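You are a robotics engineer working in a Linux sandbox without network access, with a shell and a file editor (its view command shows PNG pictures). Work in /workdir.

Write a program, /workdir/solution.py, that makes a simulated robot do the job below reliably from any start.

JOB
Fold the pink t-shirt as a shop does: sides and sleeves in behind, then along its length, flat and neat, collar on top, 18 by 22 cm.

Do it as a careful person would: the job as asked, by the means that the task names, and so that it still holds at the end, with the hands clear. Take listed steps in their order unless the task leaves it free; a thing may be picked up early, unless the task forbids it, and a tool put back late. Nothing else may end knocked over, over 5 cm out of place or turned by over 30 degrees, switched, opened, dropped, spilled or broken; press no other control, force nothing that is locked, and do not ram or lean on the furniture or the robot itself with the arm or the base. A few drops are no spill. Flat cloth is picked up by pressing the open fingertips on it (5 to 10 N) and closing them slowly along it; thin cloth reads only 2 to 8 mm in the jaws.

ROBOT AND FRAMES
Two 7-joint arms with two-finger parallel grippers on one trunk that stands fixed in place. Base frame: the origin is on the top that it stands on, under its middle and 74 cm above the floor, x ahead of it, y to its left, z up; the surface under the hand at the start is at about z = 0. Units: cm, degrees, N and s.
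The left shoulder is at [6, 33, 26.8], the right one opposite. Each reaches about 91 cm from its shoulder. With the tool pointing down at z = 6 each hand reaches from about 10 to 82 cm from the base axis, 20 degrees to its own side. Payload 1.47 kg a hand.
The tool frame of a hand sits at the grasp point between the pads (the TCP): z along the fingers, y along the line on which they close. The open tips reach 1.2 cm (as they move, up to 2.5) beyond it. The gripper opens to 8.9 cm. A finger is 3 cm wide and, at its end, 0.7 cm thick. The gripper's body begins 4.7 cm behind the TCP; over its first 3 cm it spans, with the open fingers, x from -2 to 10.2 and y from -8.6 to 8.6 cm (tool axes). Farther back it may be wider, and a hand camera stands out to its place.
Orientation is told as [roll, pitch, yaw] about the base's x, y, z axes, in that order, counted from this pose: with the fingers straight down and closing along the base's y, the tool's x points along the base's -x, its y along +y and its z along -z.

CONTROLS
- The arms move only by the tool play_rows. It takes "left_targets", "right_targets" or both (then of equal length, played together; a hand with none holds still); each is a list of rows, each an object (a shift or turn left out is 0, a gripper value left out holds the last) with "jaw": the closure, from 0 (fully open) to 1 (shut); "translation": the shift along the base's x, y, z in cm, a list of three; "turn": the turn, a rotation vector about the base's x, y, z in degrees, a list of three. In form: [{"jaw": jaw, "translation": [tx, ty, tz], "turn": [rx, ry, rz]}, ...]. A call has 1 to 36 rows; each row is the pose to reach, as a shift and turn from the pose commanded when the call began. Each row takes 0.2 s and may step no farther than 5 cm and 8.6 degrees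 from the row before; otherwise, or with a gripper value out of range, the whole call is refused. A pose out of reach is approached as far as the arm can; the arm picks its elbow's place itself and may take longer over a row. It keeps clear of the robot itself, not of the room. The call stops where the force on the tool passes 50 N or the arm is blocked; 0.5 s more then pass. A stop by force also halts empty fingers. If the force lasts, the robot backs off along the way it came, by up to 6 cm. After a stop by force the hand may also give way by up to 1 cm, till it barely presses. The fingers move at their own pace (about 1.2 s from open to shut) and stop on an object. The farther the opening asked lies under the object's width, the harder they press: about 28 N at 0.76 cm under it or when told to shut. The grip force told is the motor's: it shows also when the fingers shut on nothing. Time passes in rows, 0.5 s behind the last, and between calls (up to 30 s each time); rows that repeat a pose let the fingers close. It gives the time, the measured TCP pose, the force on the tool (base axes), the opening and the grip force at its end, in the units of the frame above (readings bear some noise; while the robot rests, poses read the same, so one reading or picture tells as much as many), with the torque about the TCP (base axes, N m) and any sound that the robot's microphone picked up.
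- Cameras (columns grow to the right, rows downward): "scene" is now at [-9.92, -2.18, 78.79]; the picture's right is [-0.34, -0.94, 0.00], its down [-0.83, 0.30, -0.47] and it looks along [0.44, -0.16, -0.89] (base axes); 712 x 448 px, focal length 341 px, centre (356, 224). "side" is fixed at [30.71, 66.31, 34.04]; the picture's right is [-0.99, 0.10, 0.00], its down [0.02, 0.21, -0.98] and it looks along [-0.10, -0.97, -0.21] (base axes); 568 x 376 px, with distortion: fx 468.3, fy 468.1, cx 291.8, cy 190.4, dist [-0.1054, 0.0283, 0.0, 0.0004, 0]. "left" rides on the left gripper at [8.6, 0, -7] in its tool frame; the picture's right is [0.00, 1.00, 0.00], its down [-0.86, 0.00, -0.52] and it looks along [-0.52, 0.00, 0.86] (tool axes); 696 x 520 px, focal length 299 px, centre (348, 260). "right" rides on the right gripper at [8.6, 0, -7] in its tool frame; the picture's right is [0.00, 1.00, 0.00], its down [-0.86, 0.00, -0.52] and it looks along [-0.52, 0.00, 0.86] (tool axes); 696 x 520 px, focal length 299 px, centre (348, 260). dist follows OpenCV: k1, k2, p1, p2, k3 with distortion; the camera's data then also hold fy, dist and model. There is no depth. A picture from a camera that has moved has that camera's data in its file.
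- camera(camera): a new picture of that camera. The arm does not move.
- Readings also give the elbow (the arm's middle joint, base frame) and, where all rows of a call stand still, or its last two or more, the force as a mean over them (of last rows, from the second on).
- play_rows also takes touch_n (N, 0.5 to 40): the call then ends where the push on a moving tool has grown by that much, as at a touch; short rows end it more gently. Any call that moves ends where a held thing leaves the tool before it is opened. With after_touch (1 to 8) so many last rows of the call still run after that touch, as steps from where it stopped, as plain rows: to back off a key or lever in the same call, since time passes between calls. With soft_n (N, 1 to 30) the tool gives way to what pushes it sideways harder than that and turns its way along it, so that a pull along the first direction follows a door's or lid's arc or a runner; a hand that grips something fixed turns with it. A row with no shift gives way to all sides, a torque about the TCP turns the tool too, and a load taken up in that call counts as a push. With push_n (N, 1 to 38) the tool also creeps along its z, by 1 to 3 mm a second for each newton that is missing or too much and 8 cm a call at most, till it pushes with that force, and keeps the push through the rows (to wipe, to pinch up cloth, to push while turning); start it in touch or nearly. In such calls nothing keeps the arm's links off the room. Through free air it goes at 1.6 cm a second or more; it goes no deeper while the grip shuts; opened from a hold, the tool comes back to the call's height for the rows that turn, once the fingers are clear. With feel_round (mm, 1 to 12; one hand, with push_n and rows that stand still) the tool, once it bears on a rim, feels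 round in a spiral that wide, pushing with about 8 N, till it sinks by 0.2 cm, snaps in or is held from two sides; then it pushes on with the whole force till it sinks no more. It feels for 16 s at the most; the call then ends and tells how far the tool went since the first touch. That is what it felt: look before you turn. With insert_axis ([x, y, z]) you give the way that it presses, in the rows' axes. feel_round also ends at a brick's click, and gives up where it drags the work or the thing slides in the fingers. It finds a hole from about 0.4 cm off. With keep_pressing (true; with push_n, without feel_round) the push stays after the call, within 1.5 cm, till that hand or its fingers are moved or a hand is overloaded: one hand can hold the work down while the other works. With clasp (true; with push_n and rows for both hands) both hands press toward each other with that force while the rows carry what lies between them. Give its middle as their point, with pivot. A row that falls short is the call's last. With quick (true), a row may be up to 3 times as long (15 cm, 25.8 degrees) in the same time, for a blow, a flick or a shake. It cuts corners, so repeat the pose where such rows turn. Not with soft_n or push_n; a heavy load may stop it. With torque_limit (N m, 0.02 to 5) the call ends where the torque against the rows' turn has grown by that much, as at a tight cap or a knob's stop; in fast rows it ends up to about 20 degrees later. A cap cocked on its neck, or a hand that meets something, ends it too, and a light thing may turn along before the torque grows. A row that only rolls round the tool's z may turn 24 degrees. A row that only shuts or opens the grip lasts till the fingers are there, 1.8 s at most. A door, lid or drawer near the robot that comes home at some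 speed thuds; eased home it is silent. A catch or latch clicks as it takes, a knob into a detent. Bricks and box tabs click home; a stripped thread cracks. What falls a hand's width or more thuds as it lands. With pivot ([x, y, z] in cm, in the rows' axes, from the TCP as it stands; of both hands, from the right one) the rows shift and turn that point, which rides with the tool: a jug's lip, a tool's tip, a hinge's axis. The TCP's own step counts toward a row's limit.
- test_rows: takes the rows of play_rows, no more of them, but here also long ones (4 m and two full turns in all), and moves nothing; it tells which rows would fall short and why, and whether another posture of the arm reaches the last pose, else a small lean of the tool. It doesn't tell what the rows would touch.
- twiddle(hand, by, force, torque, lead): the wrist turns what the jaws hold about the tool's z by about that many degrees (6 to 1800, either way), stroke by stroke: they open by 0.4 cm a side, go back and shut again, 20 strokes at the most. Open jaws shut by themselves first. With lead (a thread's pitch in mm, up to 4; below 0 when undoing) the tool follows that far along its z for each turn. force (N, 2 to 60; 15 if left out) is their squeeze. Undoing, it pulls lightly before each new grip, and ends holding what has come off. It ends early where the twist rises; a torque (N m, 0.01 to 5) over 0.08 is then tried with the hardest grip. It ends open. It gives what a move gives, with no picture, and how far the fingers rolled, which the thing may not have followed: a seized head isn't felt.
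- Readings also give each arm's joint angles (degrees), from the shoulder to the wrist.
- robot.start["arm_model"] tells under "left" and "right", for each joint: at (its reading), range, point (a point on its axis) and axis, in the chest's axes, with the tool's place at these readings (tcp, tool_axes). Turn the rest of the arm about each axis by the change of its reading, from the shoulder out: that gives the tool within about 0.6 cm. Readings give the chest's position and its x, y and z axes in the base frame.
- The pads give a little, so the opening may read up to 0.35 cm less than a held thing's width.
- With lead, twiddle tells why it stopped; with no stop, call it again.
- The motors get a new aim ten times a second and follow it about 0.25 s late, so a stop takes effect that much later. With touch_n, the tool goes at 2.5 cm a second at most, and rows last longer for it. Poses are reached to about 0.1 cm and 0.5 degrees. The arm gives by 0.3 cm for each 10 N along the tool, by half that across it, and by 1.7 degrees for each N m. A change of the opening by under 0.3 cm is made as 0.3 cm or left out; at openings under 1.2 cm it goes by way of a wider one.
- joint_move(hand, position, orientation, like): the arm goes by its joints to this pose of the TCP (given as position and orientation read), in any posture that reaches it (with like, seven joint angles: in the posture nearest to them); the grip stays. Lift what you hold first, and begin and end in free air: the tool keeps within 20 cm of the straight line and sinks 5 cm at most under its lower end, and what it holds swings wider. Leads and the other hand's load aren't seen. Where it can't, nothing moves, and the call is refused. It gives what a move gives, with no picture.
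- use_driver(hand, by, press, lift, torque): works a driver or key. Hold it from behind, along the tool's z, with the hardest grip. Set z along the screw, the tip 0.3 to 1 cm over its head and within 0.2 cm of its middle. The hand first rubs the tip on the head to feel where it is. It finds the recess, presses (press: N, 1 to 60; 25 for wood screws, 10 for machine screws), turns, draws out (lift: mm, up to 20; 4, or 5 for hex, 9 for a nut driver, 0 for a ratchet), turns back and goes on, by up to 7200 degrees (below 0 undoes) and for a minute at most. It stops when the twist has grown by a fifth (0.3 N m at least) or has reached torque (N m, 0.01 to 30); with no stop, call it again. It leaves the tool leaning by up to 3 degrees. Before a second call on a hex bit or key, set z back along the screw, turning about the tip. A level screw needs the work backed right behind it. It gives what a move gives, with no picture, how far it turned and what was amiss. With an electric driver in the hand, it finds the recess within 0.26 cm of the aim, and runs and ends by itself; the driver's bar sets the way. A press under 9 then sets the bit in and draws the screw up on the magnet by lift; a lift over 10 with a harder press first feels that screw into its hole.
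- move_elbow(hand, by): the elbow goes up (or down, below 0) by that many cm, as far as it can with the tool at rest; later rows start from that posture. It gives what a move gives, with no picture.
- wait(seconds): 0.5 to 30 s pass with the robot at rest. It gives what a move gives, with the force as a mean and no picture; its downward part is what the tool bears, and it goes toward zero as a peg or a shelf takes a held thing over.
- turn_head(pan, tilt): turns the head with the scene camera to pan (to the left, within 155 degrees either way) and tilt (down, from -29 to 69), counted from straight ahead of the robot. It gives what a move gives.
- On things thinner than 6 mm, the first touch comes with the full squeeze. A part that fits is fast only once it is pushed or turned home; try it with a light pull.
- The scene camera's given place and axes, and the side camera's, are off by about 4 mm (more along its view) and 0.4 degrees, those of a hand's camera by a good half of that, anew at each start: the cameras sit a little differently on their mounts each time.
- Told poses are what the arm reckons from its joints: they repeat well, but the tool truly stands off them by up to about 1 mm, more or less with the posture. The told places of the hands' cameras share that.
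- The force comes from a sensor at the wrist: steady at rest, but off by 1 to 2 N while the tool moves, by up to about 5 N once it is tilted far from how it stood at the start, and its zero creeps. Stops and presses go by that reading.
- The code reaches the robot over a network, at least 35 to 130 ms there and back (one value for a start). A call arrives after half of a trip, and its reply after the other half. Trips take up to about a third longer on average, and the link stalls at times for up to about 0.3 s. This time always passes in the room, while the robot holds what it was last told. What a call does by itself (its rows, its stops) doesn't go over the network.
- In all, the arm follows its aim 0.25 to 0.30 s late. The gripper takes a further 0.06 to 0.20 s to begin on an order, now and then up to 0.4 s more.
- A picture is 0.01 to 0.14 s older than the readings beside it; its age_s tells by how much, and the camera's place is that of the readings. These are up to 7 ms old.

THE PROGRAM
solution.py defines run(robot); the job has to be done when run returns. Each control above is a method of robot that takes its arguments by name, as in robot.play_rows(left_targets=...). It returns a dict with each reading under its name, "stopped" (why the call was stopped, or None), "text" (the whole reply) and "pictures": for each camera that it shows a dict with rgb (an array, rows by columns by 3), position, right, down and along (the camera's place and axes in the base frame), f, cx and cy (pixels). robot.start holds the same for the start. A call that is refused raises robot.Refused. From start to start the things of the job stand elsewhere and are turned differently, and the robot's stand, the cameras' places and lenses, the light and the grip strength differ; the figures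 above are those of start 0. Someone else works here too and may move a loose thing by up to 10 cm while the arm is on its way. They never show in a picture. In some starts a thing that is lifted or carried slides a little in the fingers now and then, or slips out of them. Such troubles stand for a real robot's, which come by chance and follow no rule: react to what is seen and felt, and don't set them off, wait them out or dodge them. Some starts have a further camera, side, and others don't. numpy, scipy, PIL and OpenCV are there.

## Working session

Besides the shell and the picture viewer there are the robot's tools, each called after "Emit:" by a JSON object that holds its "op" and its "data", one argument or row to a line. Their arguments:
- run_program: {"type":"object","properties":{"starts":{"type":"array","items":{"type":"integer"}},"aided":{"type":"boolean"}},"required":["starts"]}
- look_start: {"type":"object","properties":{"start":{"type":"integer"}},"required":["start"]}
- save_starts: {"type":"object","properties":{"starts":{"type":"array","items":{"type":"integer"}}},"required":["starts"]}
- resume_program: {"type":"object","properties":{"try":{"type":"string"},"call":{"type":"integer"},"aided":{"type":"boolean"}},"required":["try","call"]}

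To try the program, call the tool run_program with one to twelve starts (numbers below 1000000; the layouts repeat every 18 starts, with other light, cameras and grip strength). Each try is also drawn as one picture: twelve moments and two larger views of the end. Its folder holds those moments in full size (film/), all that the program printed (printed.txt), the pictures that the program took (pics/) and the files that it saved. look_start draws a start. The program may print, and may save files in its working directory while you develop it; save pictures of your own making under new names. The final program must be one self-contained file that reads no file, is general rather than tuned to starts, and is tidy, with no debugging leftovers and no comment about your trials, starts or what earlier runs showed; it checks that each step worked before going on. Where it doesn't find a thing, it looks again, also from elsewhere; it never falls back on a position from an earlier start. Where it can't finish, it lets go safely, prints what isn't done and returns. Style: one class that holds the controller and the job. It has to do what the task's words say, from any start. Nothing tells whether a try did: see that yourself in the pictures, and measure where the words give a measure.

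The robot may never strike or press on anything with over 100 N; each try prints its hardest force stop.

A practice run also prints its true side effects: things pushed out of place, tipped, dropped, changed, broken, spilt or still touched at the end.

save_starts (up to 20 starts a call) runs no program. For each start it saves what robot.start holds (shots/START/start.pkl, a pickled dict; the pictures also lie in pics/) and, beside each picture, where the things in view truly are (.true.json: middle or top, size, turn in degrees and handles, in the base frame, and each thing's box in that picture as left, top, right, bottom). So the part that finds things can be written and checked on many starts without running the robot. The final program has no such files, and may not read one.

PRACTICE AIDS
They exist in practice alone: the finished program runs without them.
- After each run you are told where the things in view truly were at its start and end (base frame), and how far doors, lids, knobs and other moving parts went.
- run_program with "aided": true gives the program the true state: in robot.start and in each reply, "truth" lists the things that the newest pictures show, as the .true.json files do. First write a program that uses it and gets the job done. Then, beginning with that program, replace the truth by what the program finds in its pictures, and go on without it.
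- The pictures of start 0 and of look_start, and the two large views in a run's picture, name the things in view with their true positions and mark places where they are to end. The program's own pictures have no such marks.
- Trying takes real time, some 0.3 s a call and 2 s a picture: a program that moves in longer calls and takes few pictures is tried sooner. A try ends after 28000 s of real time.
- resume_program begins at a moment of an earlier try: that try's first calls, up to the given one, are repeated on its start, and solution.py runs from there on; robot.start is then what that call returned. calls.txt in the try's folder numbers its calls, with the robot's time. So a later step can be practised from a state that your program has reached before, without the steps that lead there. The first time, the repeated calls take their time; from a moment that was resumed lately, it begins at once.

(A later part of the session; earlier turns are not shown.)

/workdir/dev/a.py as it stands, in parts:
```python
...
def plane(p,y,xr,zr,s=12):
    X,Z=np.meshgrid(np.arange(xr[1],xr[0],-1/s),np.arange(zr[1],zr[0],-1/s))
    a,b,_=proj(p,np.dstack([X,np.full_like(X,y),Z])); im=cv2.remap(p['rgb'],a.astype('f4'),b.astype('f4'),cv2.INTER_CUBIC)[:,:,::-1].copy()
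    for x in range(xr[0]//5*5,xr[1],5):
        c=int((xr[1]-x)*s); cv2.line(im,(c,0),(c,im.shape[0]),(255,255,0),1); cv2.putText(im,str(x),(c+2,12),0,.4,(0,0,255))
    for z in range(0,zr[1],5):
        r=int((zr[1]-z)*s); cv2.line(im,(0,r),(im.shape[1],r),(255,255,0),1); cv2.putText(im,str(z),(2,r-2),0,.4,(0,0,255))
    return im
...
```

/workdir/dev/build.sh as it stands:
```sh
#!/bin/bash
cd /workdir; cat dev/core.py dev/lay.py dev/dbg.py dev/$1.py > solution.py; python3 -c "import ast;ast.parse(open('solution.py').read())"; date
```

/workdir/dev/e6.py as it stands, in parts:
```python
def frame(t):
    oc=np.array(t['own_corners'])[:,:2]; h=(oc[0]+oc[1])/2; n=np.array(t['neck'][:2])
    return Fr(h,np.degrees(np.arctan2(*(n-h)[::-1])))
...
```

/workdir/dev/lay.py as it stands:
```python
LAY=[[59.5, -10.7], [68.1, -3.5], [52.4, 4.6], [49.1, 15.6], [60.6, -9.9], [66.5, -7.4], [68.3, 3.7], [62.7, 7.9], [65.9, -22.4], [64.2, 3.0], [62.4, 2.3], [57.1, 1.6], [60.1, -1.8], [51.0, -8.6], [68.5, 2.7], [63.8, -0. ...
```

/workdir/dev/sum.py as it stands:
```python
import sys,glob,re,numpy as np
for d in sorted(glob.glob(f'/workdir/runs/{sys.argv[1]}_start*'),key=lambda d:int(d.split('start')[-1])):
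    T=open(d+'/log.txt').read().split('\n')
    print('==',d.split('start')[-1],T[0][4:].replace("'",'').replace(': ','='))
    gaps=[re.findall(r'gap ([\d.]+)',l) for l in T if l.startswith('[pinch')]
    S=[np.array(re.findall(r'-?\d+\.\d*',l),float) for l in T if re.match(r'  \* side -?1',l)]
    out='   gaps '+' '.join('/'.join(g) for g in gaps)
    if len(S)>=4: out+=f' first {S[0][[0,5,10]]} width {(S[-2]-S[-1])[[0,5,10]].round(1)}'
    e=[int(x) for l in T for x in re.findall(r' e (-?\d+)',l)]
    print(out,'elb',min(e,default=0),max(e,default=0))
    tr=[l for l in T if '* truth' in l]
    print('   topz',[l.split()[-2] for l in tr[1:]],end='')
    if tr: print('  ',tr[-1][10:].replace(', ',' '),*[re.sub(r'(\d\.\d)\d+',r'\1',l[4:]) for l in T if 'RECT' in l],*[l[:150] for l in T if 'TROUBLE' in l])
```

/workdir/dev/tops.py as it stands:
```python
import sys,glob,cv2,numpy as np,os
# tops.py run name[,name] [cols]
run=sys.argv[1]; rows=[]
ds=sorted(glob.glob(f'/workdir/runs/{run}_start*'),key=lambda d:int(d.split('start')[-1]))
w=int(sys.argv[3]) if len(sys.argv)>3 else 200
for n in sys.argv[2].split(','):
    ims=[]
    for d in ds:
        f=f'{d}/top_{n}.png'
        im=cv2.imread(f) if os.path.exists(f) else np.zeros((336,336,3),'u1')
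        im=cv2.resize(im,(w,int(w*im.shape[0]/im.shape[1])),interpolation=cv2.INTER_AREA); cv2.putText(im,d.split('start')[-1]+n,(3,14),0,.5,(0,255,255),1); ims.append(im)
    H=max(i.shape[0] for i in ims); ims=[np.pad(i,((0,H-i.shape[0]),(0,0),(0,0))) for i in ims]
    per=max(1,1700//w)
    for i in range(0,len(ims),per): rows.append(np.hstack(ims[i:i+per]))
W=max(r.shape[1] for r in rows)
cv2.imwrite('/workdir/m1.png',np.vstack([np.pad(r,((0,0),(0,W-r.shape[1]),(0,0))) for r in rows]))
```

View /workdir/m0.png

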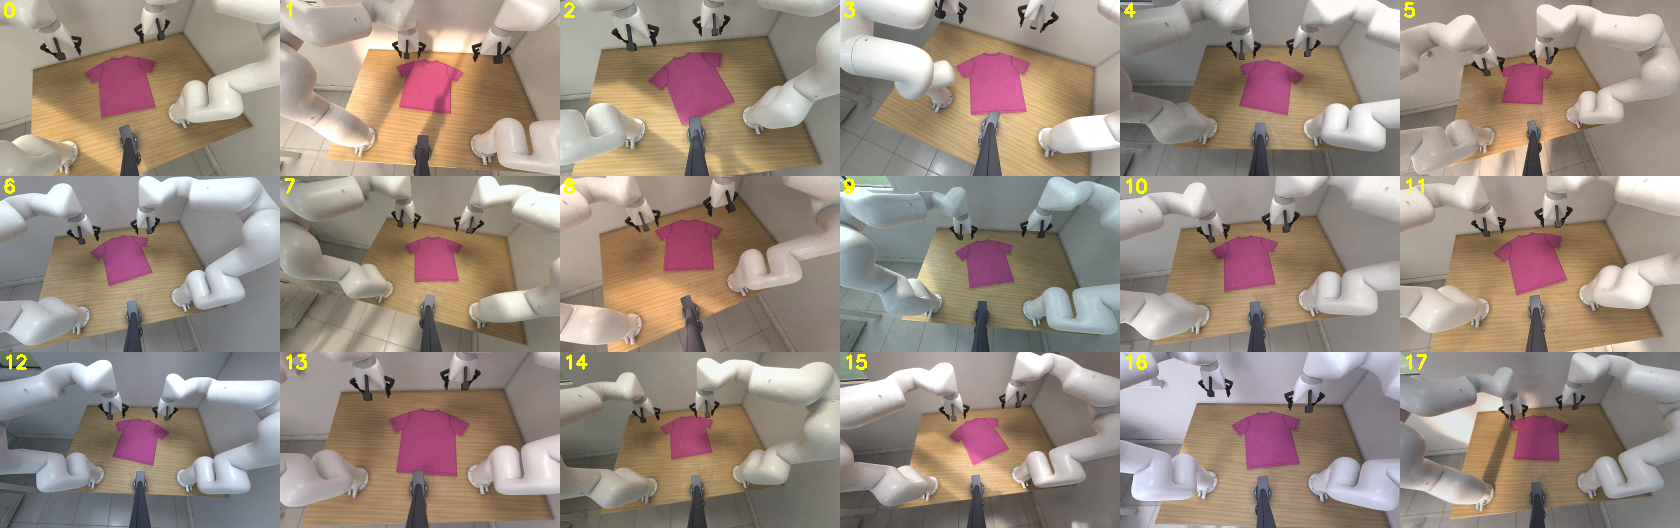

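```bash
cd /workdir && grep -h "moved" runs/01[3-5]_start*/log.txt | awk '{print $4}' | sort -n | uniq -c | tail -4; grep "^\[pat" runs/015_start6/log.txt | cut -c1-150; cp dev/core.py dev/core_old.py; cat > dev/core.py <<'EOF'
"""Fold a pink t-shirt as a shop does, with two arms.

The shirt lies on its front. It is slid square to the robot, both sides are folded
in over its back, the collar end is laid over onto the hem, and the packet is patted flat.

Units are cm, degrees and N. A pose is (fingertip point, rotation, opening).
The shirt's frame is (origin, angle): u runs from the middle of the hem to the collar,
v to the left.
"""
import cv2
import numpy as np
from scipy.optimize import minimize
from scipy.spatial.transform import Rotation

WIDTH, LENGTH = 18.0, 22.0
STRIP = WIDTH - 0.6  # the sides spread a little under the weight of the upper half
OVERHANG = 1.4  # of the collar's points beyond the hem, as laid

HANDS = ("left", "right")
SIDE = {"left": 1, "right": -1}
OTHER = {"left": "right", "right": "left"}
SHOULDER = (6.0, 33.0)
OPEN = 8.88
EMPTY = 0.15  # jaws that read less hold no cloth
TIP = 2.45  # from the TCP to the end of the shut fingers
CAMERA = np.array([-8.6, 0.0, 7.0 + TIP])
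X, Y, Z = np.eye(3)

PINK = 0.18
SURVEY_HEIGHT = 60.0
TRIES = 4


class Trouble(Exception):
    """A step did not work out."""


class ShirtFolder:
    def __init__(self, robot):
        self.robot = robot
        self.state = robot.start
        self.aim = None
        self.bias = np.zeros(2)
        self.table_edge = None
        self.seen = None
        self.frame = None
        self.half_width = None
        self.length = None
        self.folded = []

    # Geometry

    @staticmethod
    def turn(axis, degrees):
        return Rotation.from_rotvec(np.asarray(axis, float) * degrees, degrees=True)

    def lean(self, toward, degrees):
        """The turn that leans an upright hand's wrist toward a level direction."""
        return self.turn(np.cross(Z, toward), degrees)

    def spin(self, points, degrees):
        return np.asarray(points) @ self.turn(Z, -degrees).as_matrix()[:2, :2]

    def heading(self, u, v):
        return np.r_[self.spin([u, v], self.frame[1]), 0.0]

    def to_base(self, u, v, z=0.0):
        return np.r_[self.frame[0], z] + self.heading(u, v)

    def to_shirt(self, points):
        return self.spin(np.asarray(points)[..., :2] - self.frame[0], -self.frame[1])

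    def shift_frame(self, u, v, degrees=0.0):
        self.frame = (self.to_base(u, v)[:2], self.frame[1] + degrees)

    @staticmethod
    def centroid(outline):
        m = cv2.moments(outline.astype(np.float32))
        return np.array([m["m10"], m["m01"]]) / m["m00"]

    @staticmethod
    def depths(outline, points):
        """How far each point lies inside an outline; below zero outside it."""
        polygon = outline[::6].astype(np.float32)
        return np.array([cv2.pointPolygonTest(polygon, tuple(point), True) for point in points.tolist()])

    def match(self, outline, points, guess):
        """The shift and the turn about the origin that lay most of the points on an outline."""
        points = points[::len(points) // 120]

        def misfit(motion, reach):
            return np.minimum(self.depths(outline, self.spin(points, motion[2]) + motion[:2]) ** 2, reach ** 2).mean()

        for reach in (3.0, 0.6):
            simplex = guess + np.vstack([np.zeros(3), np.diag([1, 1, 3]) * reach / 2])
            guess = minimize(misfit, guess, args=(reach,), method="Nelder-Mead",
                             options={"initial_simplex": simplex, "xatol": 0.02, "fatol": 1e-3}).x
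        return guess[:2], guess[2]

    @staticmethod
    def border(points, axis, sign, low, high):
        """The outermost coordinate along an axis, every half centimetre across it."""
        places, values = [], []
        for place in np.arange(low, high + 0.01, 0.5):
            near = points[np.abs(points[:, 1 - axis] - place) < 0.25]
            if len(near):
                outermost = near[np.argmax(sign * near[:, axis])]
                places.append(outermost[1 - axis])
                values.append(outermost[axis])
        if len(places) < max(2, high - low):
            raise Trouble("an edge of the shirt is not where it should be")
        return np.array(places), np.array(values)

    def border_line(self, axis, sign, low, high):
        """An edge of the shirt as a straight line in its frame."""
        return np.poly1d(np.polyfit(*self.border(self.to_shirt(self.seen), axis, sign, low, high), 1))

    # Motion

    def rotation(self, hand):
        return Rotation.from_euler("xyz", self.state[hand + "_orientation"], degrees=True)

    def tip(self, hand):
        return np.array(self.state[hand + "_position"]) - self.rotation(hand).apply(TIP * Z)

    def holds(self, hand):
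        return self.state[hand + "_finger_gap"] > EMPTY

    def send(self, rows, **options):
        targets = {hand + "_targets": rows[hand] for hand in rows}
        self.state = self.robot.play_rows(**targets, **options)

    def row(self, hand, pose):
        tip, rotation, opening = pose
        shift = tip + rotation.apply(TIP * Z) - self.state[hand + "_position"]
        turn = (rotation * self.rotation(hand).inv()).as_rotvec(degrees=True)
        row = {"translation": shift.tolist(), "turn": turn.tolist()}
        if opening is not None:
            row["jaw"] = float(np.clip(1 - opening / OPEN, 0, 1))
        return row

    def move(self, *goals, step=4.4, **options):
        """Lead the fingertips through the goals, each a pose by hand, in even rows."""
        last = {hand: (self.tip(hand), self.rotation(hand)) for hand in goals[0]}
        path = []
        for goal in goals:
            shifts = {h: goal[h][0] - last[h][0] for h in last}
            turns = {h: (goal[h][1] * last[h][1].inv()).as_rotvec(degrees=True) for h in last}
            count = max(max(np.linalg.norm(shifts[h]) / step, np.linalg.norm(turns[h]) / 8) for h in last)
            count = max(1, int(np.ceil(count)))
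            for share in np.arange(1, count + 1) / count:
                path.append({h: (last[h][0] + share * shifts[h], self.turn(turns[h], share) * last[h][1], goal[h][2])
                             for h in last})
            last = goal
        for first in range(0, len(path), 36):
            part = path[first:first + 36]
            self.send({h: [self.row(h, poses[h]) for poses in part] for h in last}, **options)
            for hand, (tip, rotation, _) in part[-1].items():
                astray = np.degrees((rotation * self.rotation(hand).inv()).magnitude())
                if np.linalg.norm(tip - self.tip(hand)) > 1.2 or astray > 5:
                    raise Trouble(f"a hand fell short ({self.state['stopped'] or 'out of reach'})")

    def travel(self, hand, tip, rotation):
        """Go a long way by the joints, into a posture with the elbow up: long rows let it drift to the wall."""
        place = tip + rotation.apply(TIP * Z)
        angles = rotation.as_euler("xyz", degrees=True)
        inward = np.degrees(np.arctan2(SHOULDER[1] - SIDE[hand] * place[1], place[0] - SHOULDER[0]))
        like = [inward, 0, 0, 130, 0, 60, inward + SIDE[hand] * (angles[2] % 360 - 180)]
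        self.state = self.robot.joint_move(hand=hand, position=place.tolist(), orientation=angles.tolist(),
                                           like=np.clip(like, -170, 170).tolist())
        if np.linalg.norm(tip - self.tip(hand)) > 1.2:
            raise Trouble(f"the {hand} arm fell short ({self.state['stopped']})")

    def rest(self, hand):
        tip = np.array([34.0, 34.0 * SIDE[hand], 25.0])
        if np.linalg.norm(tip - self.tip(hand)) > 1.2:
            self.travel(hand, tip, self.turn(Z, 180))

    def withdraw(self):
        """Raise the hands off the table and take them to the sides, the farther one first."""
        low = [hand for hand in HANDS if self.tip(hand)[2] < 10]
        if low:
            self.move(*[{h: (np.maximum(self.tip(h), [x, -np.inf, z]) + SIDE[h] * apart * Y, self.rotation(h), None) for h in low}
                        for x, apart, z in ((0, 0, 5.5), (18, 1, 11))])
        for hand in sorted(HANDS, key=lambda h: -self.tip(h)[0]):
            self.rest(hand)

    def let_go(self):
        """Open the fingers that hold cloth and withdraw."""
        shut = [hand for hand in HANDS if self.state[hand + "_finger_gap"] < 1.0]
        if shut:
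            self.move({h: (self.tip(h), self.rotation(h), 4.0) for h in shut})
        self.withdraw()

    # Seeing

    @staticmethod
    def tints(picture):
        """How pink and how wooden each pixel is."""
        red, green, blue = cv2.split(cv2.GaussianBlur(picture["rgb"].astype(np.float32), (0, 0), 0.8))
        total = red + green + blue + 15
        return (red + blue - 2 * green) / total, (green - blue) / total

    @staticmethod
    def ground(picture, pixels, height):
        """Where the rays of these pixels meet a level plane."""
        across = (np.asarray(pixels, float) - [picture["cx"], picture["cy"]]) / picture["f"]
        rays = picture["along"] + across @ np.array([picture["right"], picture["down"]])
        reach = (height - picture["position"][2]) / np.minimum(rays[:, 2:], -1e-3)
        return (picture["position"] + reach * rays)[:, :2]

    @staticmethod
    def sample(picture, image, points):
        """The image's values at these points of the table, NaN outside the picture."""
        rays = np.concatenate([points, np.zeros_like(points[..., :1])], -1) - picture["position"]
        scale = picture["f"] / np.maximum(rays @ picture["along"], 1e-3)
        columns = picture["cx"] + scale * (rays @ picture["right"])
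        rows = picture["cy"] + scale * (rays @ picture["down"])
        return cv2.remap(image, columns.astype(np.float32), rows.astype(np.float32), cv2.INTER_LINEAR,
                         borderValue=float("nan"))

    def picture(self, camera):
        picture = dict(self.robot.camera(camera=camera)["pictures"][camera])
        for key in ("position", "right", "down", "along"):
            picture[key] = np.asarray(picture[key], float)
        return picture

    def outline(self, picture, height):
        """The outline of the largest pink patch, on a level plane, or None."""
        zoom = 3
        pink = cv2.resize(self.tints(picture)[0], None, fx=zoom, fy=zoom, interpolation=cv2.INTER_CUBIC)
        mask = cv2.morphologyEx((pink > PINK).astype(np.uint8), cv2.MORPH_OPEN, np.ones((3, 3)))
        contours = cv2.findContours(mask, cv2.RETR_EXTERNAL, cv2.CHAIN_APPROX_NONE)[0]
        if not contours:
            return None
        pixels = (max(contours, key=cv2.contourArea)[:, 0] + 0.5) / zoom - 0.5
        outline = self.ground(picture, pixels, height)
        return outline if 100 < cv2.contourArea(outline.astype(np.float32)) < 3000 else None

    def locate(self):
        """Find the shirt with the head camera and aim the overhead view at it."""
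        for pan, tilt in ((0, 58), (30, 58), (-30, 58), (0, 40), (0, 69)):
            self.state = self.robot.turn_head(pan=pan, tilt=tilt)
            outline = self.outline(self.picture("scene"), 0.3)
            if outline is not None:
                self.aim = np.clip(self.centroid(outline), [40, -8], [46, 15])
                return
        raise Trouble("the shirt is not to be seen")

    def overhead(self, height, yaw=180):
        """A picture from above with the left hand's camera, and the outline in it."""
        rotation = self.turn(Z, yaw) * self.turn(Y, 17)
        for _ in range(2):
            tip = np.r_[self.aim, SURVEY_HEIGHT] - rotation.apply(CAMERA)
            self.travel("left", tip, rotation)
            self.move({"left": (tip, rotation, OPEN)})
            picture = self.picture("left")
            outline = self.outline(picture, height)
            if outline is not None:
                return picture, outline
            self.rest("left")
            self.locate()
        raise Trouble("the shirt is not to be seen from above")

    def calibrate(self):
        """The camera's error turns with the hand, so two views a quarter turn apart tell it."""
        for _ in range(TRIES):
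            self.locate()
            turned = self.overhead(0.3, 90)[1]
            picture, outline = self.overhead(0.3)
            shift, degrees = self.match(outline - self.aim, turned - self.aim, np.zeros(3))
            if np.linalg.norm(shift) < 1.5 and abs(degrees) < 1.0:
                self.bias = (shift + self.spin(shift, -90)) / 2
                self.seen = outline - self.bias
                self.find_table_edge(picture)
                return
            self.rest("left")
        raise Trouble("two views of the shirt do not agree")

    def find_table_edge(self, picture):
        """The far edge of the table, where the wall begins; as far as the picture shows, if none is in it."""
        xs = np.arange(self.centroid(self.seen)[0], 90, 0.2)
        grid = np.stack(np.meshgrid(xs, self.aim[1] + np.arange(-36.0, 36.0), indexing="ij"), -1)
        pink, wood = (self.sample(picture, tint, grid + self.bias) for tint in self.tints(picture))
        shown = np.isfinite(wood).mean(1) > 0.8
        profile = np.nanmedian(np.where(pink < 0.08, wood, np.nan)[shown], 1)
        beyond = np.flatnonzero(profile < np.median(profile[:50]) - 0.035)
        self.table_edge = xs[shown][beyond[0] if len(beyond) else -1]

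    def survey(self, height=0.5):
        """Take the hands away and see the shirt's outline from above."""
        if min(self.tip(hand)[2] for hand in HANDS) < 20:
            self.withdraw()
        self.seen = self.overhead(height)[1] - self.bias

    def moved(self, thickness):
        """Whether the hand cameras show the shirt away from its last outline."""
        corner = self.seen.min(0) - 20
        canvas = np.zeros((900, 900), np.uint8)
        cv2.fillPoly(canvas, [np.int32((self.seen - corner) * 8)], 1)
        outside = (cv2.distanceTransform(1 - canvas, cv2.DIST_L2, 5) - cv2.distanceTransform(canvas, cv2.DIST_L2, 5)) / 8
        pixels = np.mgrid[2:696:4, 2:290:4].reshape(2, -1).T
        for hand in HANDS:
            picture = self.picture(hand)
            pink, wood = (tint[pixels[:, 1], pixels[:, 0]] for tint in self.tints(picture))
            low, high = (self.ground(picture, pixels, z) for z in (0.0, thickness))
            near = np.linalg.norm(low - picture["position"][:2], axis=1) < 1.3 * picture["position"][2]
            low, high = (outside[tuple(np.clip(np.int32((p - corner) * 8), 0, 899).T[::-1])] for p in (low, high))
            wrong = ((pink > 0.28) & (np.minimum(low, high) > 1.0)) | ((pink < 0.08) & (wood > 0.04) & (low < -1.0))
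            if (wrong & near).sum() > 40:
                return True
        return False

    # Measuring

    def align(self, *sides):
        """Set the frame by the hem and by the lower half of one open side, or of both sides."""
        lines = [self.border_line(1, side, 2, 0.45 * self.length) - side * self.half_width for side in sides]
        middle = (lines[0] + lines[-1]) / 2
        self.shift_frame(0, middle(0), np.degrees(middle[1]))
        self.shift_frame(self.border_line(0, -1, -6, 6)(0), 0)

    def measure(self):
        """Find the frame and the size of the open shirt, whose outline is symmetric."""
        centre = self.centroid(self.seen)
        probes = self.seen[::len(self.seen) // 80] - centre

        def asymmetry(angle):
            return np.abs(self.depths(self.seen, centre + self.spin(probes * [1, -1], 2 * angle))).mean()

        self.frame = (centre, min(np.arange(-90.0, 90.0), key=asymmetry))
        points = self.to_shirt(self.seen)
        if points[np.argmax(np.abs(points[:, 1])), 0] < 0:
            self.shift_frame(0, 0, -180 if self.frame[1] > 0 else 180)
        self.shift_frame(self.to_shirt(self.seen)[:, 0].min(), 0)
        self.length = self.to_shirt(self.seen)[:, 0].max()
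        left, right = (self.border_line(1, side, 2, 0.45 * self.length) for side in (1, -1))
        self.half_width = (left - right)(0.25 * self.length) / 2
        self.align(1, -1)
        self.length = self.to_shirt(self.seen)[:, 0].max()
        if asymmetry(self.frame[1]) > 0.6:
            raise Trouble("the shirt does not lie open")

    def track(self, shape):
        """Survey the shirt and carry the frame along; tells whether it still has this outline."""
        self.survey()
        guess = self.centroid(self.to_shirt(self.seen)) - self.centroid(shape)
        shift, degrees = self.match(self.to_shirt(self.seen), shape, np.r_[guess, 0])
        self.shift_frame(*shift, degrees)
        points = self.to_shirt(self.seen)
        return max(np.abs(self.depths(a, b[::10])).max() for a, b in ((points, shape), (shape, points))) < 2.2

    def cuff(self, side):
        """The upper end of a sleeve's cuff, and the way from there to its lower end."""
        points = self.to_shirt(self.seen) * [1, side]
        sleeve = points[points[:, 1] > self.half_width + 1.5]
        if len(sleeve) < 50:
            raise Trouble("a sleeve does not lie open")
        upper, lower = sleeve[np.argmax(sleeve @ [0.25, 1])], sleeve[np.argmax(sleeve @ [-1, 0.25])]
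        return upper * [1, side], (lower - upper) * [1, side] / np.linalg.norm(lower - upper)

    def follow_hem(self):
        """Set the frame by the hem's corners as the hand cameras show them, if the lower half has been drawn along."""
        corners = []
        for hand in HANDS:
            outline = self.outline(self.picture(hand), 0.8)
            if outline is None:
                return
            points = self.to_shirt(outline)
            corners.append(points[np.argmax(points @ [-1, SIDE[hand]])])
        middle, across = np.mean(corners, 0), corners[0] - corners[1]
        self.note("hem", middle, across)
        if abs(np.linalg.norm(across) - STRIP) < 2.5 and np.linalg.norm(middle) > 0.8:
            self.shift_frame(*middle, np.degrees(np.arctan2(-across[0], across[1])))

    # Handling

    def approach(self, poses, thickness):
        """Bring the fingertips just over the shirt and see that it still lies as it did."""
        self.rest("left")
        for hand in sorted(poses, key=lambda h: poses[h][0][0]):
            self.travel(hand, poses[hand][0] + [0, 3 * SIDE[hand], 12], poses[hand][1])
        self.move({h: (tip + (thickness + 2.5) * Z, rotation, opening) for h, (tip, rotation, opening) in poses.items()})
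        if self.moved(thickness):
            raise Trouble("the shirt has been moved")

    def press(self, poses, force, rows=4):
        self.move({h: (tip + 0.3 * Z, rotation, opening) for h, (tip, rotation, opening) in poses.items()}, step=2.0)
        self.send({hand: [{}] * rows for hand in poses}, push_n=force)

    def slide(self, shift, degrees):
        """Press on the shirt with both hands, and shift it and turn it about its middle."""
        middle, angle = self.to_base(self.length / 2, 0)[:2], self.frame[1]
        reach = STRIP / 2 - 2 if self.folded else self.half_width - 4.5

        def poses(share, heights):
            about = self.turn(Z, (angle if self.folded else angle / 2) + degrees * share)
            return {h: (np.r_[middle + share * shift, heights[h]] + about.apply(SIDE[h] * reach * Y),
                        about * self.turn(Z, -90 * SIDE[h]), OPEN) for h in HANDS}

        start = poses(0, dict.fromkeys(HANDS, -0.7 if self.folded else -1.0))
        self.approach(start, 2.0 if self.folded else 0.6)
        self.press(start, 4)
        heights = {hand: self.tip(hand)[2] for hand in HANDS}
        self.move(*[poses(share, heights) for share in (0.25, 0.5, 0.75, 1)], step=1.6, push_n=4)
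        self.frame = (middle + shift, angle + degrees)
        self.shift_frame(-self.length / 2, 0)

    def pinch(self, grips, thickness, force):
        """Pinch up cloth. A grip is the inner pad's place, the way to the outer pad, the rotation and the opening.

        The hand follows the outer finger's travel by half, so the inner finger stays put and the shirt with it.
        """
        poses = {h: (place + outward * opening / 2, rotation, opening)
                 for h, (place, outward, rotation, opening) in grips.items()}
        self.approach(poses, thickness)
        self.press(poses, force)
        rows = {}
        for hand, (_, outward, _, opening) in grips.items():
            gaps = np.r_[np.linspace(opening, 1.25, 4)[1:], 0, 0]
            rows[hand] = [{"jaw": float(1 - gap / OPEN), "translation": (outward * (max(gap, 0.4) - opening) / 2).tolist()}
                          for gap in gaps]
        self.send(rows, push_n=force)

    def carry(self, arc, start, end):
        """Lead the cloth along part of an arc."""
        self.move(*[arc(share) for share in np.linspace(start, end, int(np.ceil(abs(end - start) * 16)) + 1)[1:]])
        if not all(self.holds(hand) for hand in HANDS):
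            raise Trouble("the cloth is not in the fingers")

    def lay_down(self, poses, strokes):
        """Open the fingers and stroke the pinched edge out flat."""
        self.move({h: (tip, rotation, 5.0) for h, (tip, rotation, _) in poses.items()})
        self.move({h: (tip + strokes[h], rotation, None) for h, (tip, rotation, _) in poses.items()}, step=1.5)

    # The job

    def square_up(self):
        """Slide the shirt in front of the robot, with room for the hands at the wall."""
        goal = np.array([min(20.0, self.table_edge - self.length - 5.5) + self.length / 2, 1.0])
        for _ in range(TRIES):
            shift = goal - self.to_base(self.length / 2, 0)[:2]
            slack = 2.0 if self.folded else 1.0
            if shift[0] > -1.0 and np.linalg.norm(shift) < 1.2 * slack and abs(self.frame[1]) < 2.5 * slack:
                return
            shape = self.to_shirt(self.seen)
            self.slide(shift, np.clip(-self.frame[1], -45, 45))
            self.aim = goal + [1, 0]
            if not self.track(shape):
                raise Trouble("the shirt has wrinkled")
        raise Trouble("the shirt does not follow the hands")

    def fold_line(self, side):
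        """Where to fold a side, as v(u): the second fold makes up for the first one's error."""
        if not self.folded:
            return np.poly1d([side * STRIP / 2])
        ends = np.array([0.0, self.length])
        errors = self.border_line(1, -side, 2, self.length - 5)(ends) + side * STRIP / 2
        return np.poly1d(np.polyfit(ends, side * STRIP / 2 + np.clip(errors, -0.8, 0.8), 1))

    def fold_side(self, near):
        """Fold one side in over the back: the near hand takes the cuff, the other the side seam at the hem."""
        side, far = SIDE[near], OTHER[near]
        self.align(*([side] if self.folded else [1, -1]))
        line = self.fold_line(side)
        corner, along_cuff = self.cuff(side)
        outward = {far: np.array([0.0, side]), near: side * np.array([along_cuff[1], -along_cuff[0]])}
        edges = {far: np.array([3.5, self.border_line(1, side, 2, 8)(3.5)]), near: corner + 4.6 * along_cuff}
        openings, insets = {far: 3.0, near: 2.4}, {far: 0.9, near: 0.6}
        spots = {h: edges[h] - (openings[h] + insets[h]) * outward[h] for h in HANDS}
        slants = {h: side * np.degrees(np.arcsin(-outward[h][0])) for h in HANDS}
        short = {far: np.array([0.0, 1.25 * side]), near: np.array([1.1, 2.95 * side])}
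        heights = {far: 1.8, near: 2.3 if self.folded else 2.0}

        def arc(share):
            poses = {}
            for hand, spot in spots.items():
                radius = abs(spot[1] - line(spot[0]))
                way = 2 * side * radius * np.array([line[1], -1]) + short[hand]
                z = 0.25 + 0.72 * radius * np.sin(np.pi * share) + (heights[hand] - 0.25) * share
                poses[hand] = (self.to_base(*(spot + way * (1 - np.cos(np.pi * share)) / 2), z),
                               self.turn(Z, self.frame[1] + 180 + slants[hand] * (1 - 2 * share)), None)
            return poses

        self.pinch({h: (tip, self.heading(*outward[h]), rotation, openings[h]) for h, (tip, rotation, _) in arc(0).items()},
                   1.6 if self.folded else 0.6, 9)
        self.carry(arc, 0, 0.16)
        self.carry(arc, 0.16, 1)
        self.lay_down(arc(1), {h: self.heading(*outward[h] * [1, -1]) * reach - 0.3 * Z for h, reach in ((far, 6), (near, 7))})
        self.survey()
        self.align(*([1, -1] if self.folded else [-side]))
        reach = side * self.border(self.to_shirt(self.seen), 1, side, 1, self.length - 5)[1]
        self.note("reach", reach.min(), reach.max())
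        if np.abs(reach - STRIP / 2).max() > 2.0:
            raise Trouble(f"the {near} side is not folded straight")
        self.folded.append(side)

    def fold_length(self):
        """Take the shirt by both shoulders and roll the collar end over onto the hem.

        The way is low, so that the sleeves cannot fall out, but not so low that it drags the lower half.
        """
        self.align(1, -1)
        points = self.to_shirt(self.seen)
        slant, opening, height = 35.0, 3.4, 2.4
        spots, outward, corners = {}, {}, {}
        for hand, side in SIDE.items():
            outward[hand] = self.spin([1, 0], side * slant)
            along = self.spin(outward[hand], side * 90)
            corners[hand] = points[np.argmax(points @ [1, side])]
            middle = corners[hand] @ along - 0.8
            edge = (points @ outward[hand])[np.abs(points @ along - middle) < 1.5].max()
            spots[hand] = middle * along + (edge + 0.4 - opening) * outward[hand]
        off_centre = (corners["left"][1] + corners["right"][1]) / 2
        ends = {h: np.array([points[:, 0].max() - u - OVERHANG, v - off_centre]) for h, (u, v) in spots.items()}
        splay = np.clip(4 * (12 - spots["left"][1] + spots["right"][1]), 0, 8)
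        self.note("spots", spots["left"], spots["right"], off_centre, splay)

        def facing(hand, share):
            return self.turn(Z, self.frame[1] + SIDE[hand] * (slant * (1 - 2 * share) - 90))

        def arc(share):
            poses = {}
            for hand, spot in spots.items():
                way = ends[hand] - spot
                z = 0.4 + 0.19 * abs(way[0]) * abs(np.sin(np.pi * share)) ** 0.6 + (height - 0.4) * share
                poses[hand] = (self.to_base(*(spot + way * (1 - np.cos(np.pi * share)) / 2), z),
                               self.lean(self.heading(0, SIDE[hand]), 6 + splay) * facing(hand, share), None)
            return poses

        self.pinch({h: (self.to_base(*spots[h], 0.4), self.heading(*outward[h]),
                        self.lean(self.heading(0, SIDE[h]), splay) * self.lean(self.heading(*outward[h]), 5) * facing(h, 0),
                        opening) for h in HANDS}, 2.0, 8)
        self.carry(arc, 0, 0.1)
        self.carry(arc, 0.1, 0.78)
        self.follow_hem()
        self.carry(arc, 0.78, 1)
        reach = np.clip(self.frame[0][0] - 9.5, 3, 6.5)
        self.lay_down(arc(1), {h: self.heading(*self.spin([-reach, 0], -25 * SIDE[h])) - 0.2 * Z for h in HANDS})
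        self.pat()

    def pat(self):
        """Press the shoulders, the sides and the fold flat."""
        for u in (2.8, LENGTH / 2, LENGTH - 3):
            poses = {h: (self.to_base(u, SIDE[h] * 6.6, 1.5), self.turn(Z, self.frame[1] - 90 * SIDE[h]), 1.5) for h in HANDS}
            self.move({h: (self.tip(h) * [1, 1, 0] + 5.5 * Z, self.rotation(h), None) for h in HANDS},
                      {h: (tip + 4 * Z, rotation, opening) for h, (tip, rotation, opening) in poses.items()})
            self.press(poses, 8, rows=5)

    def inspect(self):
        """Measure the packet from above."""
        self.survey(1.2)
        self.rest("left")
        points = self.to_shirt(self.seen).astype(np.float32)
        width, length = sorted(cv2.minAreaRect(points)[1])
        fill = cv2.contourArea(points) / (width * length)
        print(f"The packet measures {width:.1f} by {length:.1f} cm and fills {fill:.0%} of that.")
        if abs(width - WIDTH) > 2 or abs(length - LENGTH) > 2 or fill < 0.85:
            raise Trouble("the packet is not neat")

    def attempt(self, step, *arguments):
        """Do a fold; after a mishap, let go, see how the shirt lies and try again."""
        shape = self.to_shirt(self.seen)
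        for left in reversed(range(TRIES)):
            try:
                self.square_up()
                return step(*arguments)
            except Trouble as trouble:
                if not left:
                    raise
                print(f"Trying again: {trouble}.")
                self.let_go()
                if not self.track(shape):
                    raise

    def run(self):
        try:
            for hand in HANDS:
                self.rest(hand)
            self.calibrate()
            self.measure()
            for hand in HANDS:
                self.attempt(self.fold_side, hand)
            self.attempt(self.fold_length)
            self.inspect()
        except (Trouble, self.robot.Refused) as trouble:
            print(f"The shirt is not folded as asked: {trouble}.")
            self.let_go()

    def note(self, *a):
        pass
EOF
cat > dev/dbg.py <<'EOF'


import time,builtins,inspect as _insp
_log=open('log.txt','a')
def log(*a,**k):
    builtins.print(*a,**k,file=_log); _log.flush()
def print(*a):
    builtins.print(*a); log('PRINT',*a)
class Dev(ShirtFolder):
    def __init__(s,robot):
        super().__init__(robot); s.t0=time.time(); s.truth=(robot.start.get('truth') or [None])[0]; s.n=0
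    def note(s,*a):
        with np.printoptions(precision=1,suppress=True): log('  *',*[round(float(x),2) if isinstance(x,(float,np.floating)) else x for x in a])
    def line(s,tag,hands):
        st=s.state
        log(f"[{tag}] t={st['clock']} {st['stopped'] or ''}",end='')
        for h in hands:
            with np.printoptions(suppress=True): log(' |',h[0],np.round(s.tip(h),1),'Fz',st[h+'_ft_force'][2],'gap',st[h+'_finger_gap'],'e',round(st[h+'_elbow'][1]),'j',np.round(st[h+'_joint angles']).astype(int).tolist(),end='')
        log()
        extra=[l for l in st['text'].split('\n') if 'out of reach' in l or l.startswith(('sound','note'))]
        if extra: log('    >>',extra)
    def send(s,rows,**o):
        super().send(rows,**o)
        s.line([f.function for f in _insp.stack()[1:6] if f.function not in ('move','send','<module>')][0],rows)
    def travel(s,hand,*a):
        try: super().travel(hand,*a)
        finally: s.line('travel',[hand])
    def shots(s,*cams):
        for c in cams:
            try: r=s.robot.camera(camera=c)
            except s.robot.Refused: pass
    def picture(s,camera):
        r=s.robot.camera(camera=camera)
        if r.get('truth'): s.truth=r['truth'][0]
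        p=dict(r['pictures'][camera])
        for key in ("position", "right", "down", "along"): p[key]=np.asarray(p[key],float)
        s.last=p
        return p
    def tell(s):
        t=s.truth
        if t: s.note('truth',np.round(s.to_shirt(np.array(t['own_corners'])),1).tolist(),np.round(s.to_shirt(np.array(t['neck'])),1),'z',[c[2] for c in t['own_corners']],t['neck'][2],t['top_z'],t['lies_open'])
    def profile(s,hi=42):
        p=s.to_shirt(s.seen)
        for sd in (1,-1):
            u,v=s.border(p,1,sd,1,hi); s.note('side',sd,np.interp(np.arange(1,hi+1,4),u,v))
    def layout(s):
        return int(np.argmin(np.linalg.norm(np.array(LAY)-s.truth['neck'][:2],axis=1)))
    def keep(s,name,w=14):
        p=s.last; c=s.to_base(0,0); um=48 if name<'x' else 26; sc=12
        u=np.arange(um,-4,-1/sc); v=np.arange(w,-w,-1/sc); V,U=np.meshgrid(v,u)
        G=c[:2]+U[...,None]*s.heading(1,0)[:2]+V[...,None]*s.heading(0,1)[:2]+s.bias
        q=dict(p); q['position']=p['position']-[0,0,1.0 if name<'x' else 1.5]
        im=np.nan_to_num(s.sample(q,p['rgb'].astype('f4'),G)).clip(0,255).astype('u1')[:,:,::-1].copy()
        for vv in (-9,9):
            for y in range(0,im.shape[0],12): cv2.line(im,((w-vv)*sc,y),((w-vv)*sc,y+2),(255,255,0))
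        for uu in (0,22):
            for x in range(0,im.shape[1],12): cv2.line(im,(x,(um-uu)*sc),(x+2,(um-uu)*sc),(255,255,0))
        cv2.imwrite(f'top_{name}.png',im)
    def measure(s):
        super().measure(); s.note('open',s.frame[0],s.frame[1],s.half_width,s.length,'bias',s.bias,'edge',s.table_edge); s.tell()
    def track(s,shape):
        r=super().track(shape); p=s.to_shirt(s.seen); s.n+=1
        s.note('track',r,max(np.abs(s.depths(a, b[::10])).max() for a, b in ((p, shape), (shape, p))),s.frame[0],s.frame[1]); s.keep(f't{s.n}',28); return r
    def fold_side(s,near,*a):
        try: super().fold_side(near,*a)
        finally: s.keep('a' if near=='left' else 'b')
        s.tell(); s.profile()
    def inspect(s):
        try: super().inspect()
        finally: s.keep('z'); s.tell(); s.shots('side')
EOF
cat > dev/e11.py <<'EOF'
def run(robot):
    s=Dev(robot); log('  * nominal'); s.run()
EOF
python3 - <<'EOF'
m=open('/workdir/dev/sum.py').read()
m=m[:m.index("    tr=[l")]+'''    tr=[l for l in T if '* truth' in l]
    print('  ',*[l[4:] for l in T if l.startswith(('  * hem','  * spots'))],'j3max',max(abs(int(x)) for l in T for x in re.findall(r' j \\[-?\\d+, -?\\d+, (-?\\d+)',l)))
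    if len(tr)>1: print('  ',tr[-1][10:].replace(', ',' '))
    for l in T:
        if ('PRINT' in l and 'measures' not in l) or '>>' in l or 'stopped' in l: print('   !',l[:200])
'''
m=m.replace("    print('==',d.split('start')[-1],T[0][4:].replace(\"'\",'').replace(': ','='))","    print('==',d.split('start')[-1],T[0][4:].replace(\"'\",'').replace(': ','='),end='')")
open('/workdir/dev/sum.py','w').write(m)
EOF
dev/build.sh e11
```

```text
    252 0
[pat] t=124.7 real=511  | l [23.3  7.2  2. ] Fz 0.2 gap 1.48 g 0.1 e 28 | r [23.2 -6.7  2. ] Fz 0.6 gap 1.48 g 0.0 e -28
[pat] t=126.6 real=524  | l [23.4  7.1  0.9] Fz 7.2 gap 1.48 g 0.1 e 28 | r [23.2 -6.7  0.9] Fz 5.1 gap 1.44 g 0.1 e -27
[pat] t=127.6 real=529  | l [23.2  7.5  7.8] Fz -0.2 gap 1.48 g 0.0 e 31 | r [23.1 -6.8  7.9] Fz 0.3 gap 1.48 g 0.1 e -30
[pat] t=130.3 real=536  | l [39.5  7.1  2. ] Fz 0.4 gap 1.48 g 0.2 e 31 | r [39.3 -6.7  1.9] Fz 0.6 gap 1.44 g 0.0 e -32
[pat] t=132.1 real=546  | l [39.5  7.   0.9] Fz 7.6 gap 1.48 g 0.2 e 31 | r [39.3 -6.7  0.9] Fz 6.2 gap 1.48 g 0.1 e -32
[pat] t=133.1 real=550  | l [39.3  7.3  7.7] Fz 0.2 gap 1.48 g 0.0 e 30 | r [39.3 -6.9  7.8] Fz 0.5 gap 1.48 g 0.0 e -31
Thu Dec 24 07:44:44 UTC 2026
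```

Emit:
{"op": "run_program", "data": {
  "starts": [2,3,6,11,12,13,14,15,16,17],
  "aided": true
}}

```text
start 2: the program ran to its end; ended at 161 s after 96 calls; force stops 0; side effects: none; picture: runs/017_start2/film.png
truly, at the start (base frame, cm): pink t-shirt middle [33.1, -1.6, 0.2], its own corners (two of the hem, then the upper outer ends) [[16.1, -24.5, 0.2], [6.0, 7.2, 0.2], [36.4, 25.9, 0.3], [51.7, -22.2, 0.3]], the middle of its top edge [52.4, 4.6, 0.2], 100% lying open
truly, at the end (base frame, cm): pink t-shirt middle [25.2, 1.4, 1.2], its own corners (two of the hem, then the upper outer ends) [[13.5, -2.4, 1.9], [13.9, 2.7, 1.7], [23.4, -4.6, 1.5], [25.3, 5.0, 0.9]], the middle of its top edge [17.0, 2.2, 1.1], 27% lying open
The packet measures 18.3 by 22.1 cm and fills 94% of that.

start 3: the program ran to its end; ended at 164 s after 96 calls; force stops 0; side effects: none; picture: runs/017_start3/film.png
truly, at the start (base frame, cm): pink t-shirt middle [30.7, 7.2, 0.2], its own corners (two of the hem, then the upper outer ends) [[16.6, -17.6, 0.2], [2.7, 12.6, 0.2], [30.5, 34.9, 0.3], [51.6, -11.0, 0.2]], the middle of its top edge [49.1, 15.6, 0.2], 100% lying open
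truly, at the end (base frame, cm): pink t-shirt middle [25.2, 1.1, 1.2], its own corners (two of the hem, then the upper outer ends) [[14.4, -0.8, 1.9], [13.9, 3.3, 1.9], [23.1, -5.3, 1.6], [24.3, 5.2, 0.9]], the middle of its top edge [15.1, 1.2, 1.4], 26% lying open
The packet measures 18.2 by 21.6 cm and fills 94% of that.

start 6: the program ran to its end; ended at 158 s after 96 calls; force stops 0; side effects: none; picture: runs/017_start6/film.png
truly, at the start (base frame, cm): pink t-shirt middle [48.2, 0.9, 0.2], its own corners (two of the hem, then the upper outer ends) [[27.6, -18.8, 0.2], [23.0, 14.2, 0.2], [56.1, 27.5, 0.3], [63.0, -22.5, 0.3]], the middle of its top edge [68.3, 3.7, 0.2], 100% lying open
truly, at the end (base frame, cm): pink t-shirt middle [30.4, 0.7, 1.2], its own corners (two of the hem, then the upper outer ends) [[20.0, -1.2, 1.7], [19.8, 3.1, 1.3], [27.4, -4.9, 1.6], [30.1, 3.7, 0.9]], the middle of its top edge [20.1, 1.4, 1.4], 26% lying open
The packet measures 18.5 by 21.0 cm and fills 94% of that.

start 11: the program ran to its end; ended at 151 s after 96 calls; force stops 0; side effects: none; picture: runs/017_start11/film.png
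truly, at the start (base frame, cm): pink t-shirt middle [37.1, -1.7, 0.2], its own corners (two of the hem, then the upper outer ends) [[16.9, -21.9, 0.2], [11.6, 11.0, 0.2], [44.4, 25.1, 0.3], [52.5, -24.7, 0.3]], the middle of its top edge [57.1, 1.6, 0.2], 100% lying open
truly, at the end (base frame, cm): pink t-shirt middle [25.1, 0.9, 1.2], its own corners (two of the hem, then the upper outer ends) [[13.8, -1.6, 1.2], [14.1, 2.8, 1.8], [22.3, -5.2, 1.6], [25.3, 5.0, 0.9]], the middle of its top edge [15.0, 0.6, 0.8], 26% lying open
The packet measures 18.2 by 21.4 cm and fills 95% of that.

start 12: the program ran to its end; ended at 156 s after 96 calls; force stops 0; side effects: none; picture: runs/017_start12/film.png
truly, at the start (base frame, cm): pink t-shirt middle [40.2, 2.2, 0.2], its own corners (two of the hem, then the upper outer ends) [[14.3, -9.7, 0.2], [20.7, 23.0, 0.2], [56.4, 24.7, 0.3], [46.6, -24.8, 0.3]], the middle of its top edge [60.1, -1.8, 0.2], 100% lying open
truly, at the end (base frame, cm): pink t-shirt middle [30.3, 0.6, 1.2], its own corners (two of the hem, then the upper outer ends) [[18.5, -2.0, 1.8], [19.6, 3.3, 1.8], [28.4, -4.1, 1.3], [30.4, 4.1, 0.9]], the middle of its top edge [20.1, 0.9, 1.2], 27% lying open
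The packet measures 18.7 by 21.7 cm and fills 94% of that.

start 13: the program ran to its end; ended at 154 s after 96 calls; force stops 0; side effects: none; picture: runs/017_start13/film.png
truly, at the start (base frame, cm): pink t-shirt middle [30.8, -6.7, 0.2], its own corners (two of the hem, then the upper outer ends) [[6.2, -21.0, 0.2], [9.4, 12.1, 0.2], [44.7, 17.4, 0.3], [39.8, -32.9, 0.3]], the middle of its top edge [51.0, -8.6, 0.2], 100% lying open
truly, at the end (base frame, cm): pink t-shirt middle [30.1, 0.7, 1.2], its own corners (two of the hem, then the upper outer ends) [[19.3, -2.3, 1.6], [20.0, 2.6, 1.6], [27.4, -2.7, 1.8], [32.0, 2.8, 1.1]], the middle of its top edge [19.5, 0.1, 1.7], 27% lying open
The packet measures 18.8 by 21.5 cm and fills 93% of that.

start 14: the program ran to its end; ended at 161 s after 96 calls; force stops 0; side effects: none; picture: runs/017_start14/film.png
truly, at the start (base frame, cm): pink t-shirt middle [48.2, 1.8, 0.2], its own corners (two of the hem, then the upper outer ends) [[25.8, -15.8, 0.2], [24.4, 17.4, 0.2], [58.6, 27.5, 0.3], [60.7, -22.8, 0.2]], the middle of its top edge [68.5, 2.7, 0.2], 100% lying open
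truly, at the end (base frame, cm): pink t-shirt middle [31.2, 0.7, 1.2], its own corners (two of the hem, then the upper outer ends) [[20.0, -1.1, 1.2], [20.5, 2.6, 1.7], [28.3, -5.4, 1.6], [29.8, 5.1, 0.9]], the middle of its top edge [21.0, 0.9, 1.3], 26% lying open
The packet measures 18.7 by 21.5 cm and fills 95% of that.

start 15: the program ran to its end; ended at 112 s after 68 calls; force stops 0; side effects: none; picture: runs/017_start15/film.png
truly, at the start (base frame, cm): pink t-shirt middle [44.6, -7.1, 0.2], its own corners (two of the hem, then the upper outer ends) [[28.0, -30.3, 0.2], [17.3, 1.2, 0.2], [47.4, 20.5, 0.3], [63.5, -27.3, 0.3]], the middle of its top edge [63.8, -0.6, 0.2], 100% lying open
truly, at the end (base frame, cm): pink t-shirt middle [43.1, 0.7, 0.8], its own corners (two of the hem, then the upper outer ends) [[20.4, -1.9, 2.4], [20.4, 3.0, 1.8], [54.9, -5.3, 1.0], [56.2, 4.7, 2.2]], the middle of its top edge [63.0, 1.3, 0.2], 51% lying open
Trying again: the right side is not folded straight.
The shirt is not folded as asked: the right side is not folded straight.

start 16: the program ran to its end; ended at 164 s after 96 calls; force stops 0; side effects: none; picture: runs/017_start16/film.png
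truly, at the start (base frame, cm): pink t-shirt middle [39.2, -3.8, 0.2], its own corners (two of the hem, then the upper outer ends) [[18.3, -23.2, 0.2], [14.1, 9.8, 0.2], [47.4, 22.7, 0.3], [53.8, -27.4, 0.3]], the middle of its top edge [59.3, -1.3, 0.2], 100% lying open
truly, at the end (base frame, cm): pink t-shirt middle [29.8, 0.7, 1.2], its own corners (two of the hem, then the upper outer ends) [[18.7, -3.6, 1.5], [18.6, 2.2, 1.7], [27.7, -5.6, 1.5], [28.0, 4.5, 0.9]], the middle of its top edge [20.4, 1.3, 1.0], 27% lying open
The packet measures 18.9 by 21.6 cm and fills 95% of that.

start 17: the program ran to its end; ended at 157 s after 96 calls; force stops 0; side effects: none; picture: runs/017_start17/film.png
truly, at the start (base frame, cm): pink t-shirt middle [47.9, -4.6, 0.2], its own corners (two of the hem, then the upper outer ends) [[22.6, -17.7, 0.2], [27.4, 15.2, 0.2], [62.9, 18.7, 0.3], [55.6, -31.2, 0.3]], the middle of its top edge [68.0, -7.5, 0.2], 100% lying open
truly, at the end (base frame, cm): pink t-shirt middle [31.1, 0.8, 1.2], its own corners (two of the hem, then the upper outer ends) [[20.1, -3.2, 1.5], [20.8, 2.3, 1.7], [28.3, -5.1, 1.6], [30.0, 5.7, 0.9]], the middle of its top edge [22.4, 0.3, 0.6], 25% lying open
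The packet measures 18.5 by 21.2 cm and fills 94% of that.
```

```bash
cd /workdir; python3 dev/sum.py 017; python3 dev/tops.py 017 b,z 168; grep -E "reach|track" runs/017_start15/log.txt; grep -h "track" runs/017_start*/log.txt | awk '{print $4}' | tr '\n' ' '
```

```text
== 2 nominal   gaps 0.43/0.47 0.43/0.35 0.35/0.35 first [8.4 8.7 9. ] width [17.9 17.3 17.9] elb -37 40
   spots [41.2  5.2] [39.2 -7.7] -1.22 0.0 hem [-0.4 -0.3] [ 0.2 17.1] j3max 31
   [[-0.6 -3.2] [-0.1 1.9] [9.2 -5.7] [11.3 3.9]] [3.  1.3] z [1.9 1.7 1.5 0.9] 1.1 3.3 0.27
== 3 nominal   gaps 0.44/0.4 0.44/0.48 0.36/0.36 first [8.9 8.5 8.5] width [17.6 17.2 17.4] elb -37 40
   spots [41.1  5.4] [40.5 -6.7] -0.65 0.0 hem [-0.2  0.1] [ 0.3 17.2] j3max 29
   [[0.1 -1.9] [-0.3 2.2] [8.8 -6.5] [10.1 4.0]] [0.8 0.1] z [1.9 1.9 1.6 0.9] 1.4 3.2 0.26
== 6 nominal   gaps 0.34/0.3 0.42/0.46 0.46/0.3 first [8.7 8.3 8.2] width [17.5 17.2 17.4] elb -37 38
   spots [40.5  5.6] [39.9 -6.5] -0.47 0.0 hem [-0.   0.2] [-0.2 17.3] j3max 19
   [[-0.1 -1.8] [-0.3 2.5] [7.3 -5.5] [10.0 3.1]] [-0.   0.8] z [1.7 1.3 1.6 0.9] 1.4 3.2 0.26
== 11 nominal   gaps 0.38/0.38 0.38/0.45 0.35/0.38 first [8.6 8.5 8.8] width [18.  17.3 17.2] elb -38 39
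   spots [41.1  5.5] [40.7 -6.3] -0.42 0.96 hem [-0.3 -0.1] [-0.2 17.6] j3max 31
   [[-0.3 -2.1] [0.1 2.3] [8.1 -5.9] [11.4 4.2]] [1. 0.] z [1.2 1.8 1.6 0.9] 0.8 3.3 0.26
== 12 nominal   gaps 0.38/0.38 0.45/0.45 0.38/0.35 first [8.3 8.5 8.8] width [18.  17.5 17.4] elb -36 39
   spots [40.8  5.5] [40.1 -6.7] -0.6 0.0 hem [ 0.  -0.1] [ 0.1 17.8] j3max 22
   [[-1.2 -3.1] [-0.1 2.2] [8.7 -5.2] [10.7 3.1]] [ 0.4 -0.2] z [1.8 1.8 1.3 0.9] 1.2 3.4 0.27
== 13 nominal   gaps 0.39/0.39 0.39/0.39 0.36/0.31 first [8.3 8.6 8.9] width [17.8 17.4 17.5] elb -38 39
   spots [40.9  5.5] [40.4 -6.7] -0.59 0.0 hem [-0.1  0.6] [ 0.6 17.5] j3max 21
   [[0.2 -3.1] [0.9 1.8] [8.3 -3.6] [13.0 1.9]] [ 0.4 -0.7] z [1.6 1.6 1.8 1.1] 1.7 3.3 0.27
== 14 nominal   gaps 0.44/0.4 0.4/0.47 0.32/0.36 first [8.3 8.6 9. ] width [17.5 17.4 17.5] elb -36 38
   spots [41.2  5.7] [40.8 -6.3] -0.32 0.0 hem [0.3 0.1] [ 0.  17.3] j3max 21
   [[-0.1 -1.9] [0.4 1.8] [8.1 -6.2] [9.7 4.2]] [0.9 0.1] z [1.2 1.7 1.6 0.9] 1.3 3.1 0.26
== 15 nominal   gaps 0.36/0.45 0.45/0.48 elb -33 34
   j3max 19
   [[0.0 -16.7] [0.2 1.5] [34.8 -6.4] [34.8 -25.0]] [43.   0.4] z [0.2 1.8 1.3 0.2] 0.2 2.8 0.77
   ! PRINT Trying again: the right side is not folded straight.
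   ! PRINT The shirt is not folded as asked: the right side is not folded straight.
== 16 nominal   gaps 0.45/0.35 0.38/0.35 0.32/0.35 first [8.1 8.4 8.4] width [18.  17.9 17.3] elb -37 38
   spots [41.2  5.7] [40.6 -6.2] -0.29 0.39 hem [ 0.5 -0. ] [ 0.  18.4] j3max 22
   [[-0.3 -3.9] [-0.4 1.9] [8.7 -5.9] [9.0 4.2]] [1.4 1. ] z [1.5 1.7 1.5 0.9] 1.0 2.9 0.27
== 17 nominal   gaps 0.44/0.4 0.44/0.48 0.48/0.4 first [8.1 8.5 9. ] width [17.9 17.5 17.4] elb -36 38
   spots [40.7  5.8] [40.2 -6.3] -0.26 0.0 hem [0.4 0.4] [ 0.3 17.9] j3max 20
   [[-0.2 -3.6] [0.7 1.9] [8.0 -5.7] [10.0 5.0]] [ 2.2 -0.2] z [1.5 1.7 1.6 0.9] 0.6 3.6 0.25
  * track True 0.49 [20.1  0.7] 0.65
  * reach 7.81 8.53
  * reach 8.48 10.73
  * track False 8.65 [19.8  8.4] 1.59
0.48 0.64 0.42 0.86 0.49 8.65 0.38 0.8 0.41 0.37 0.82 
```

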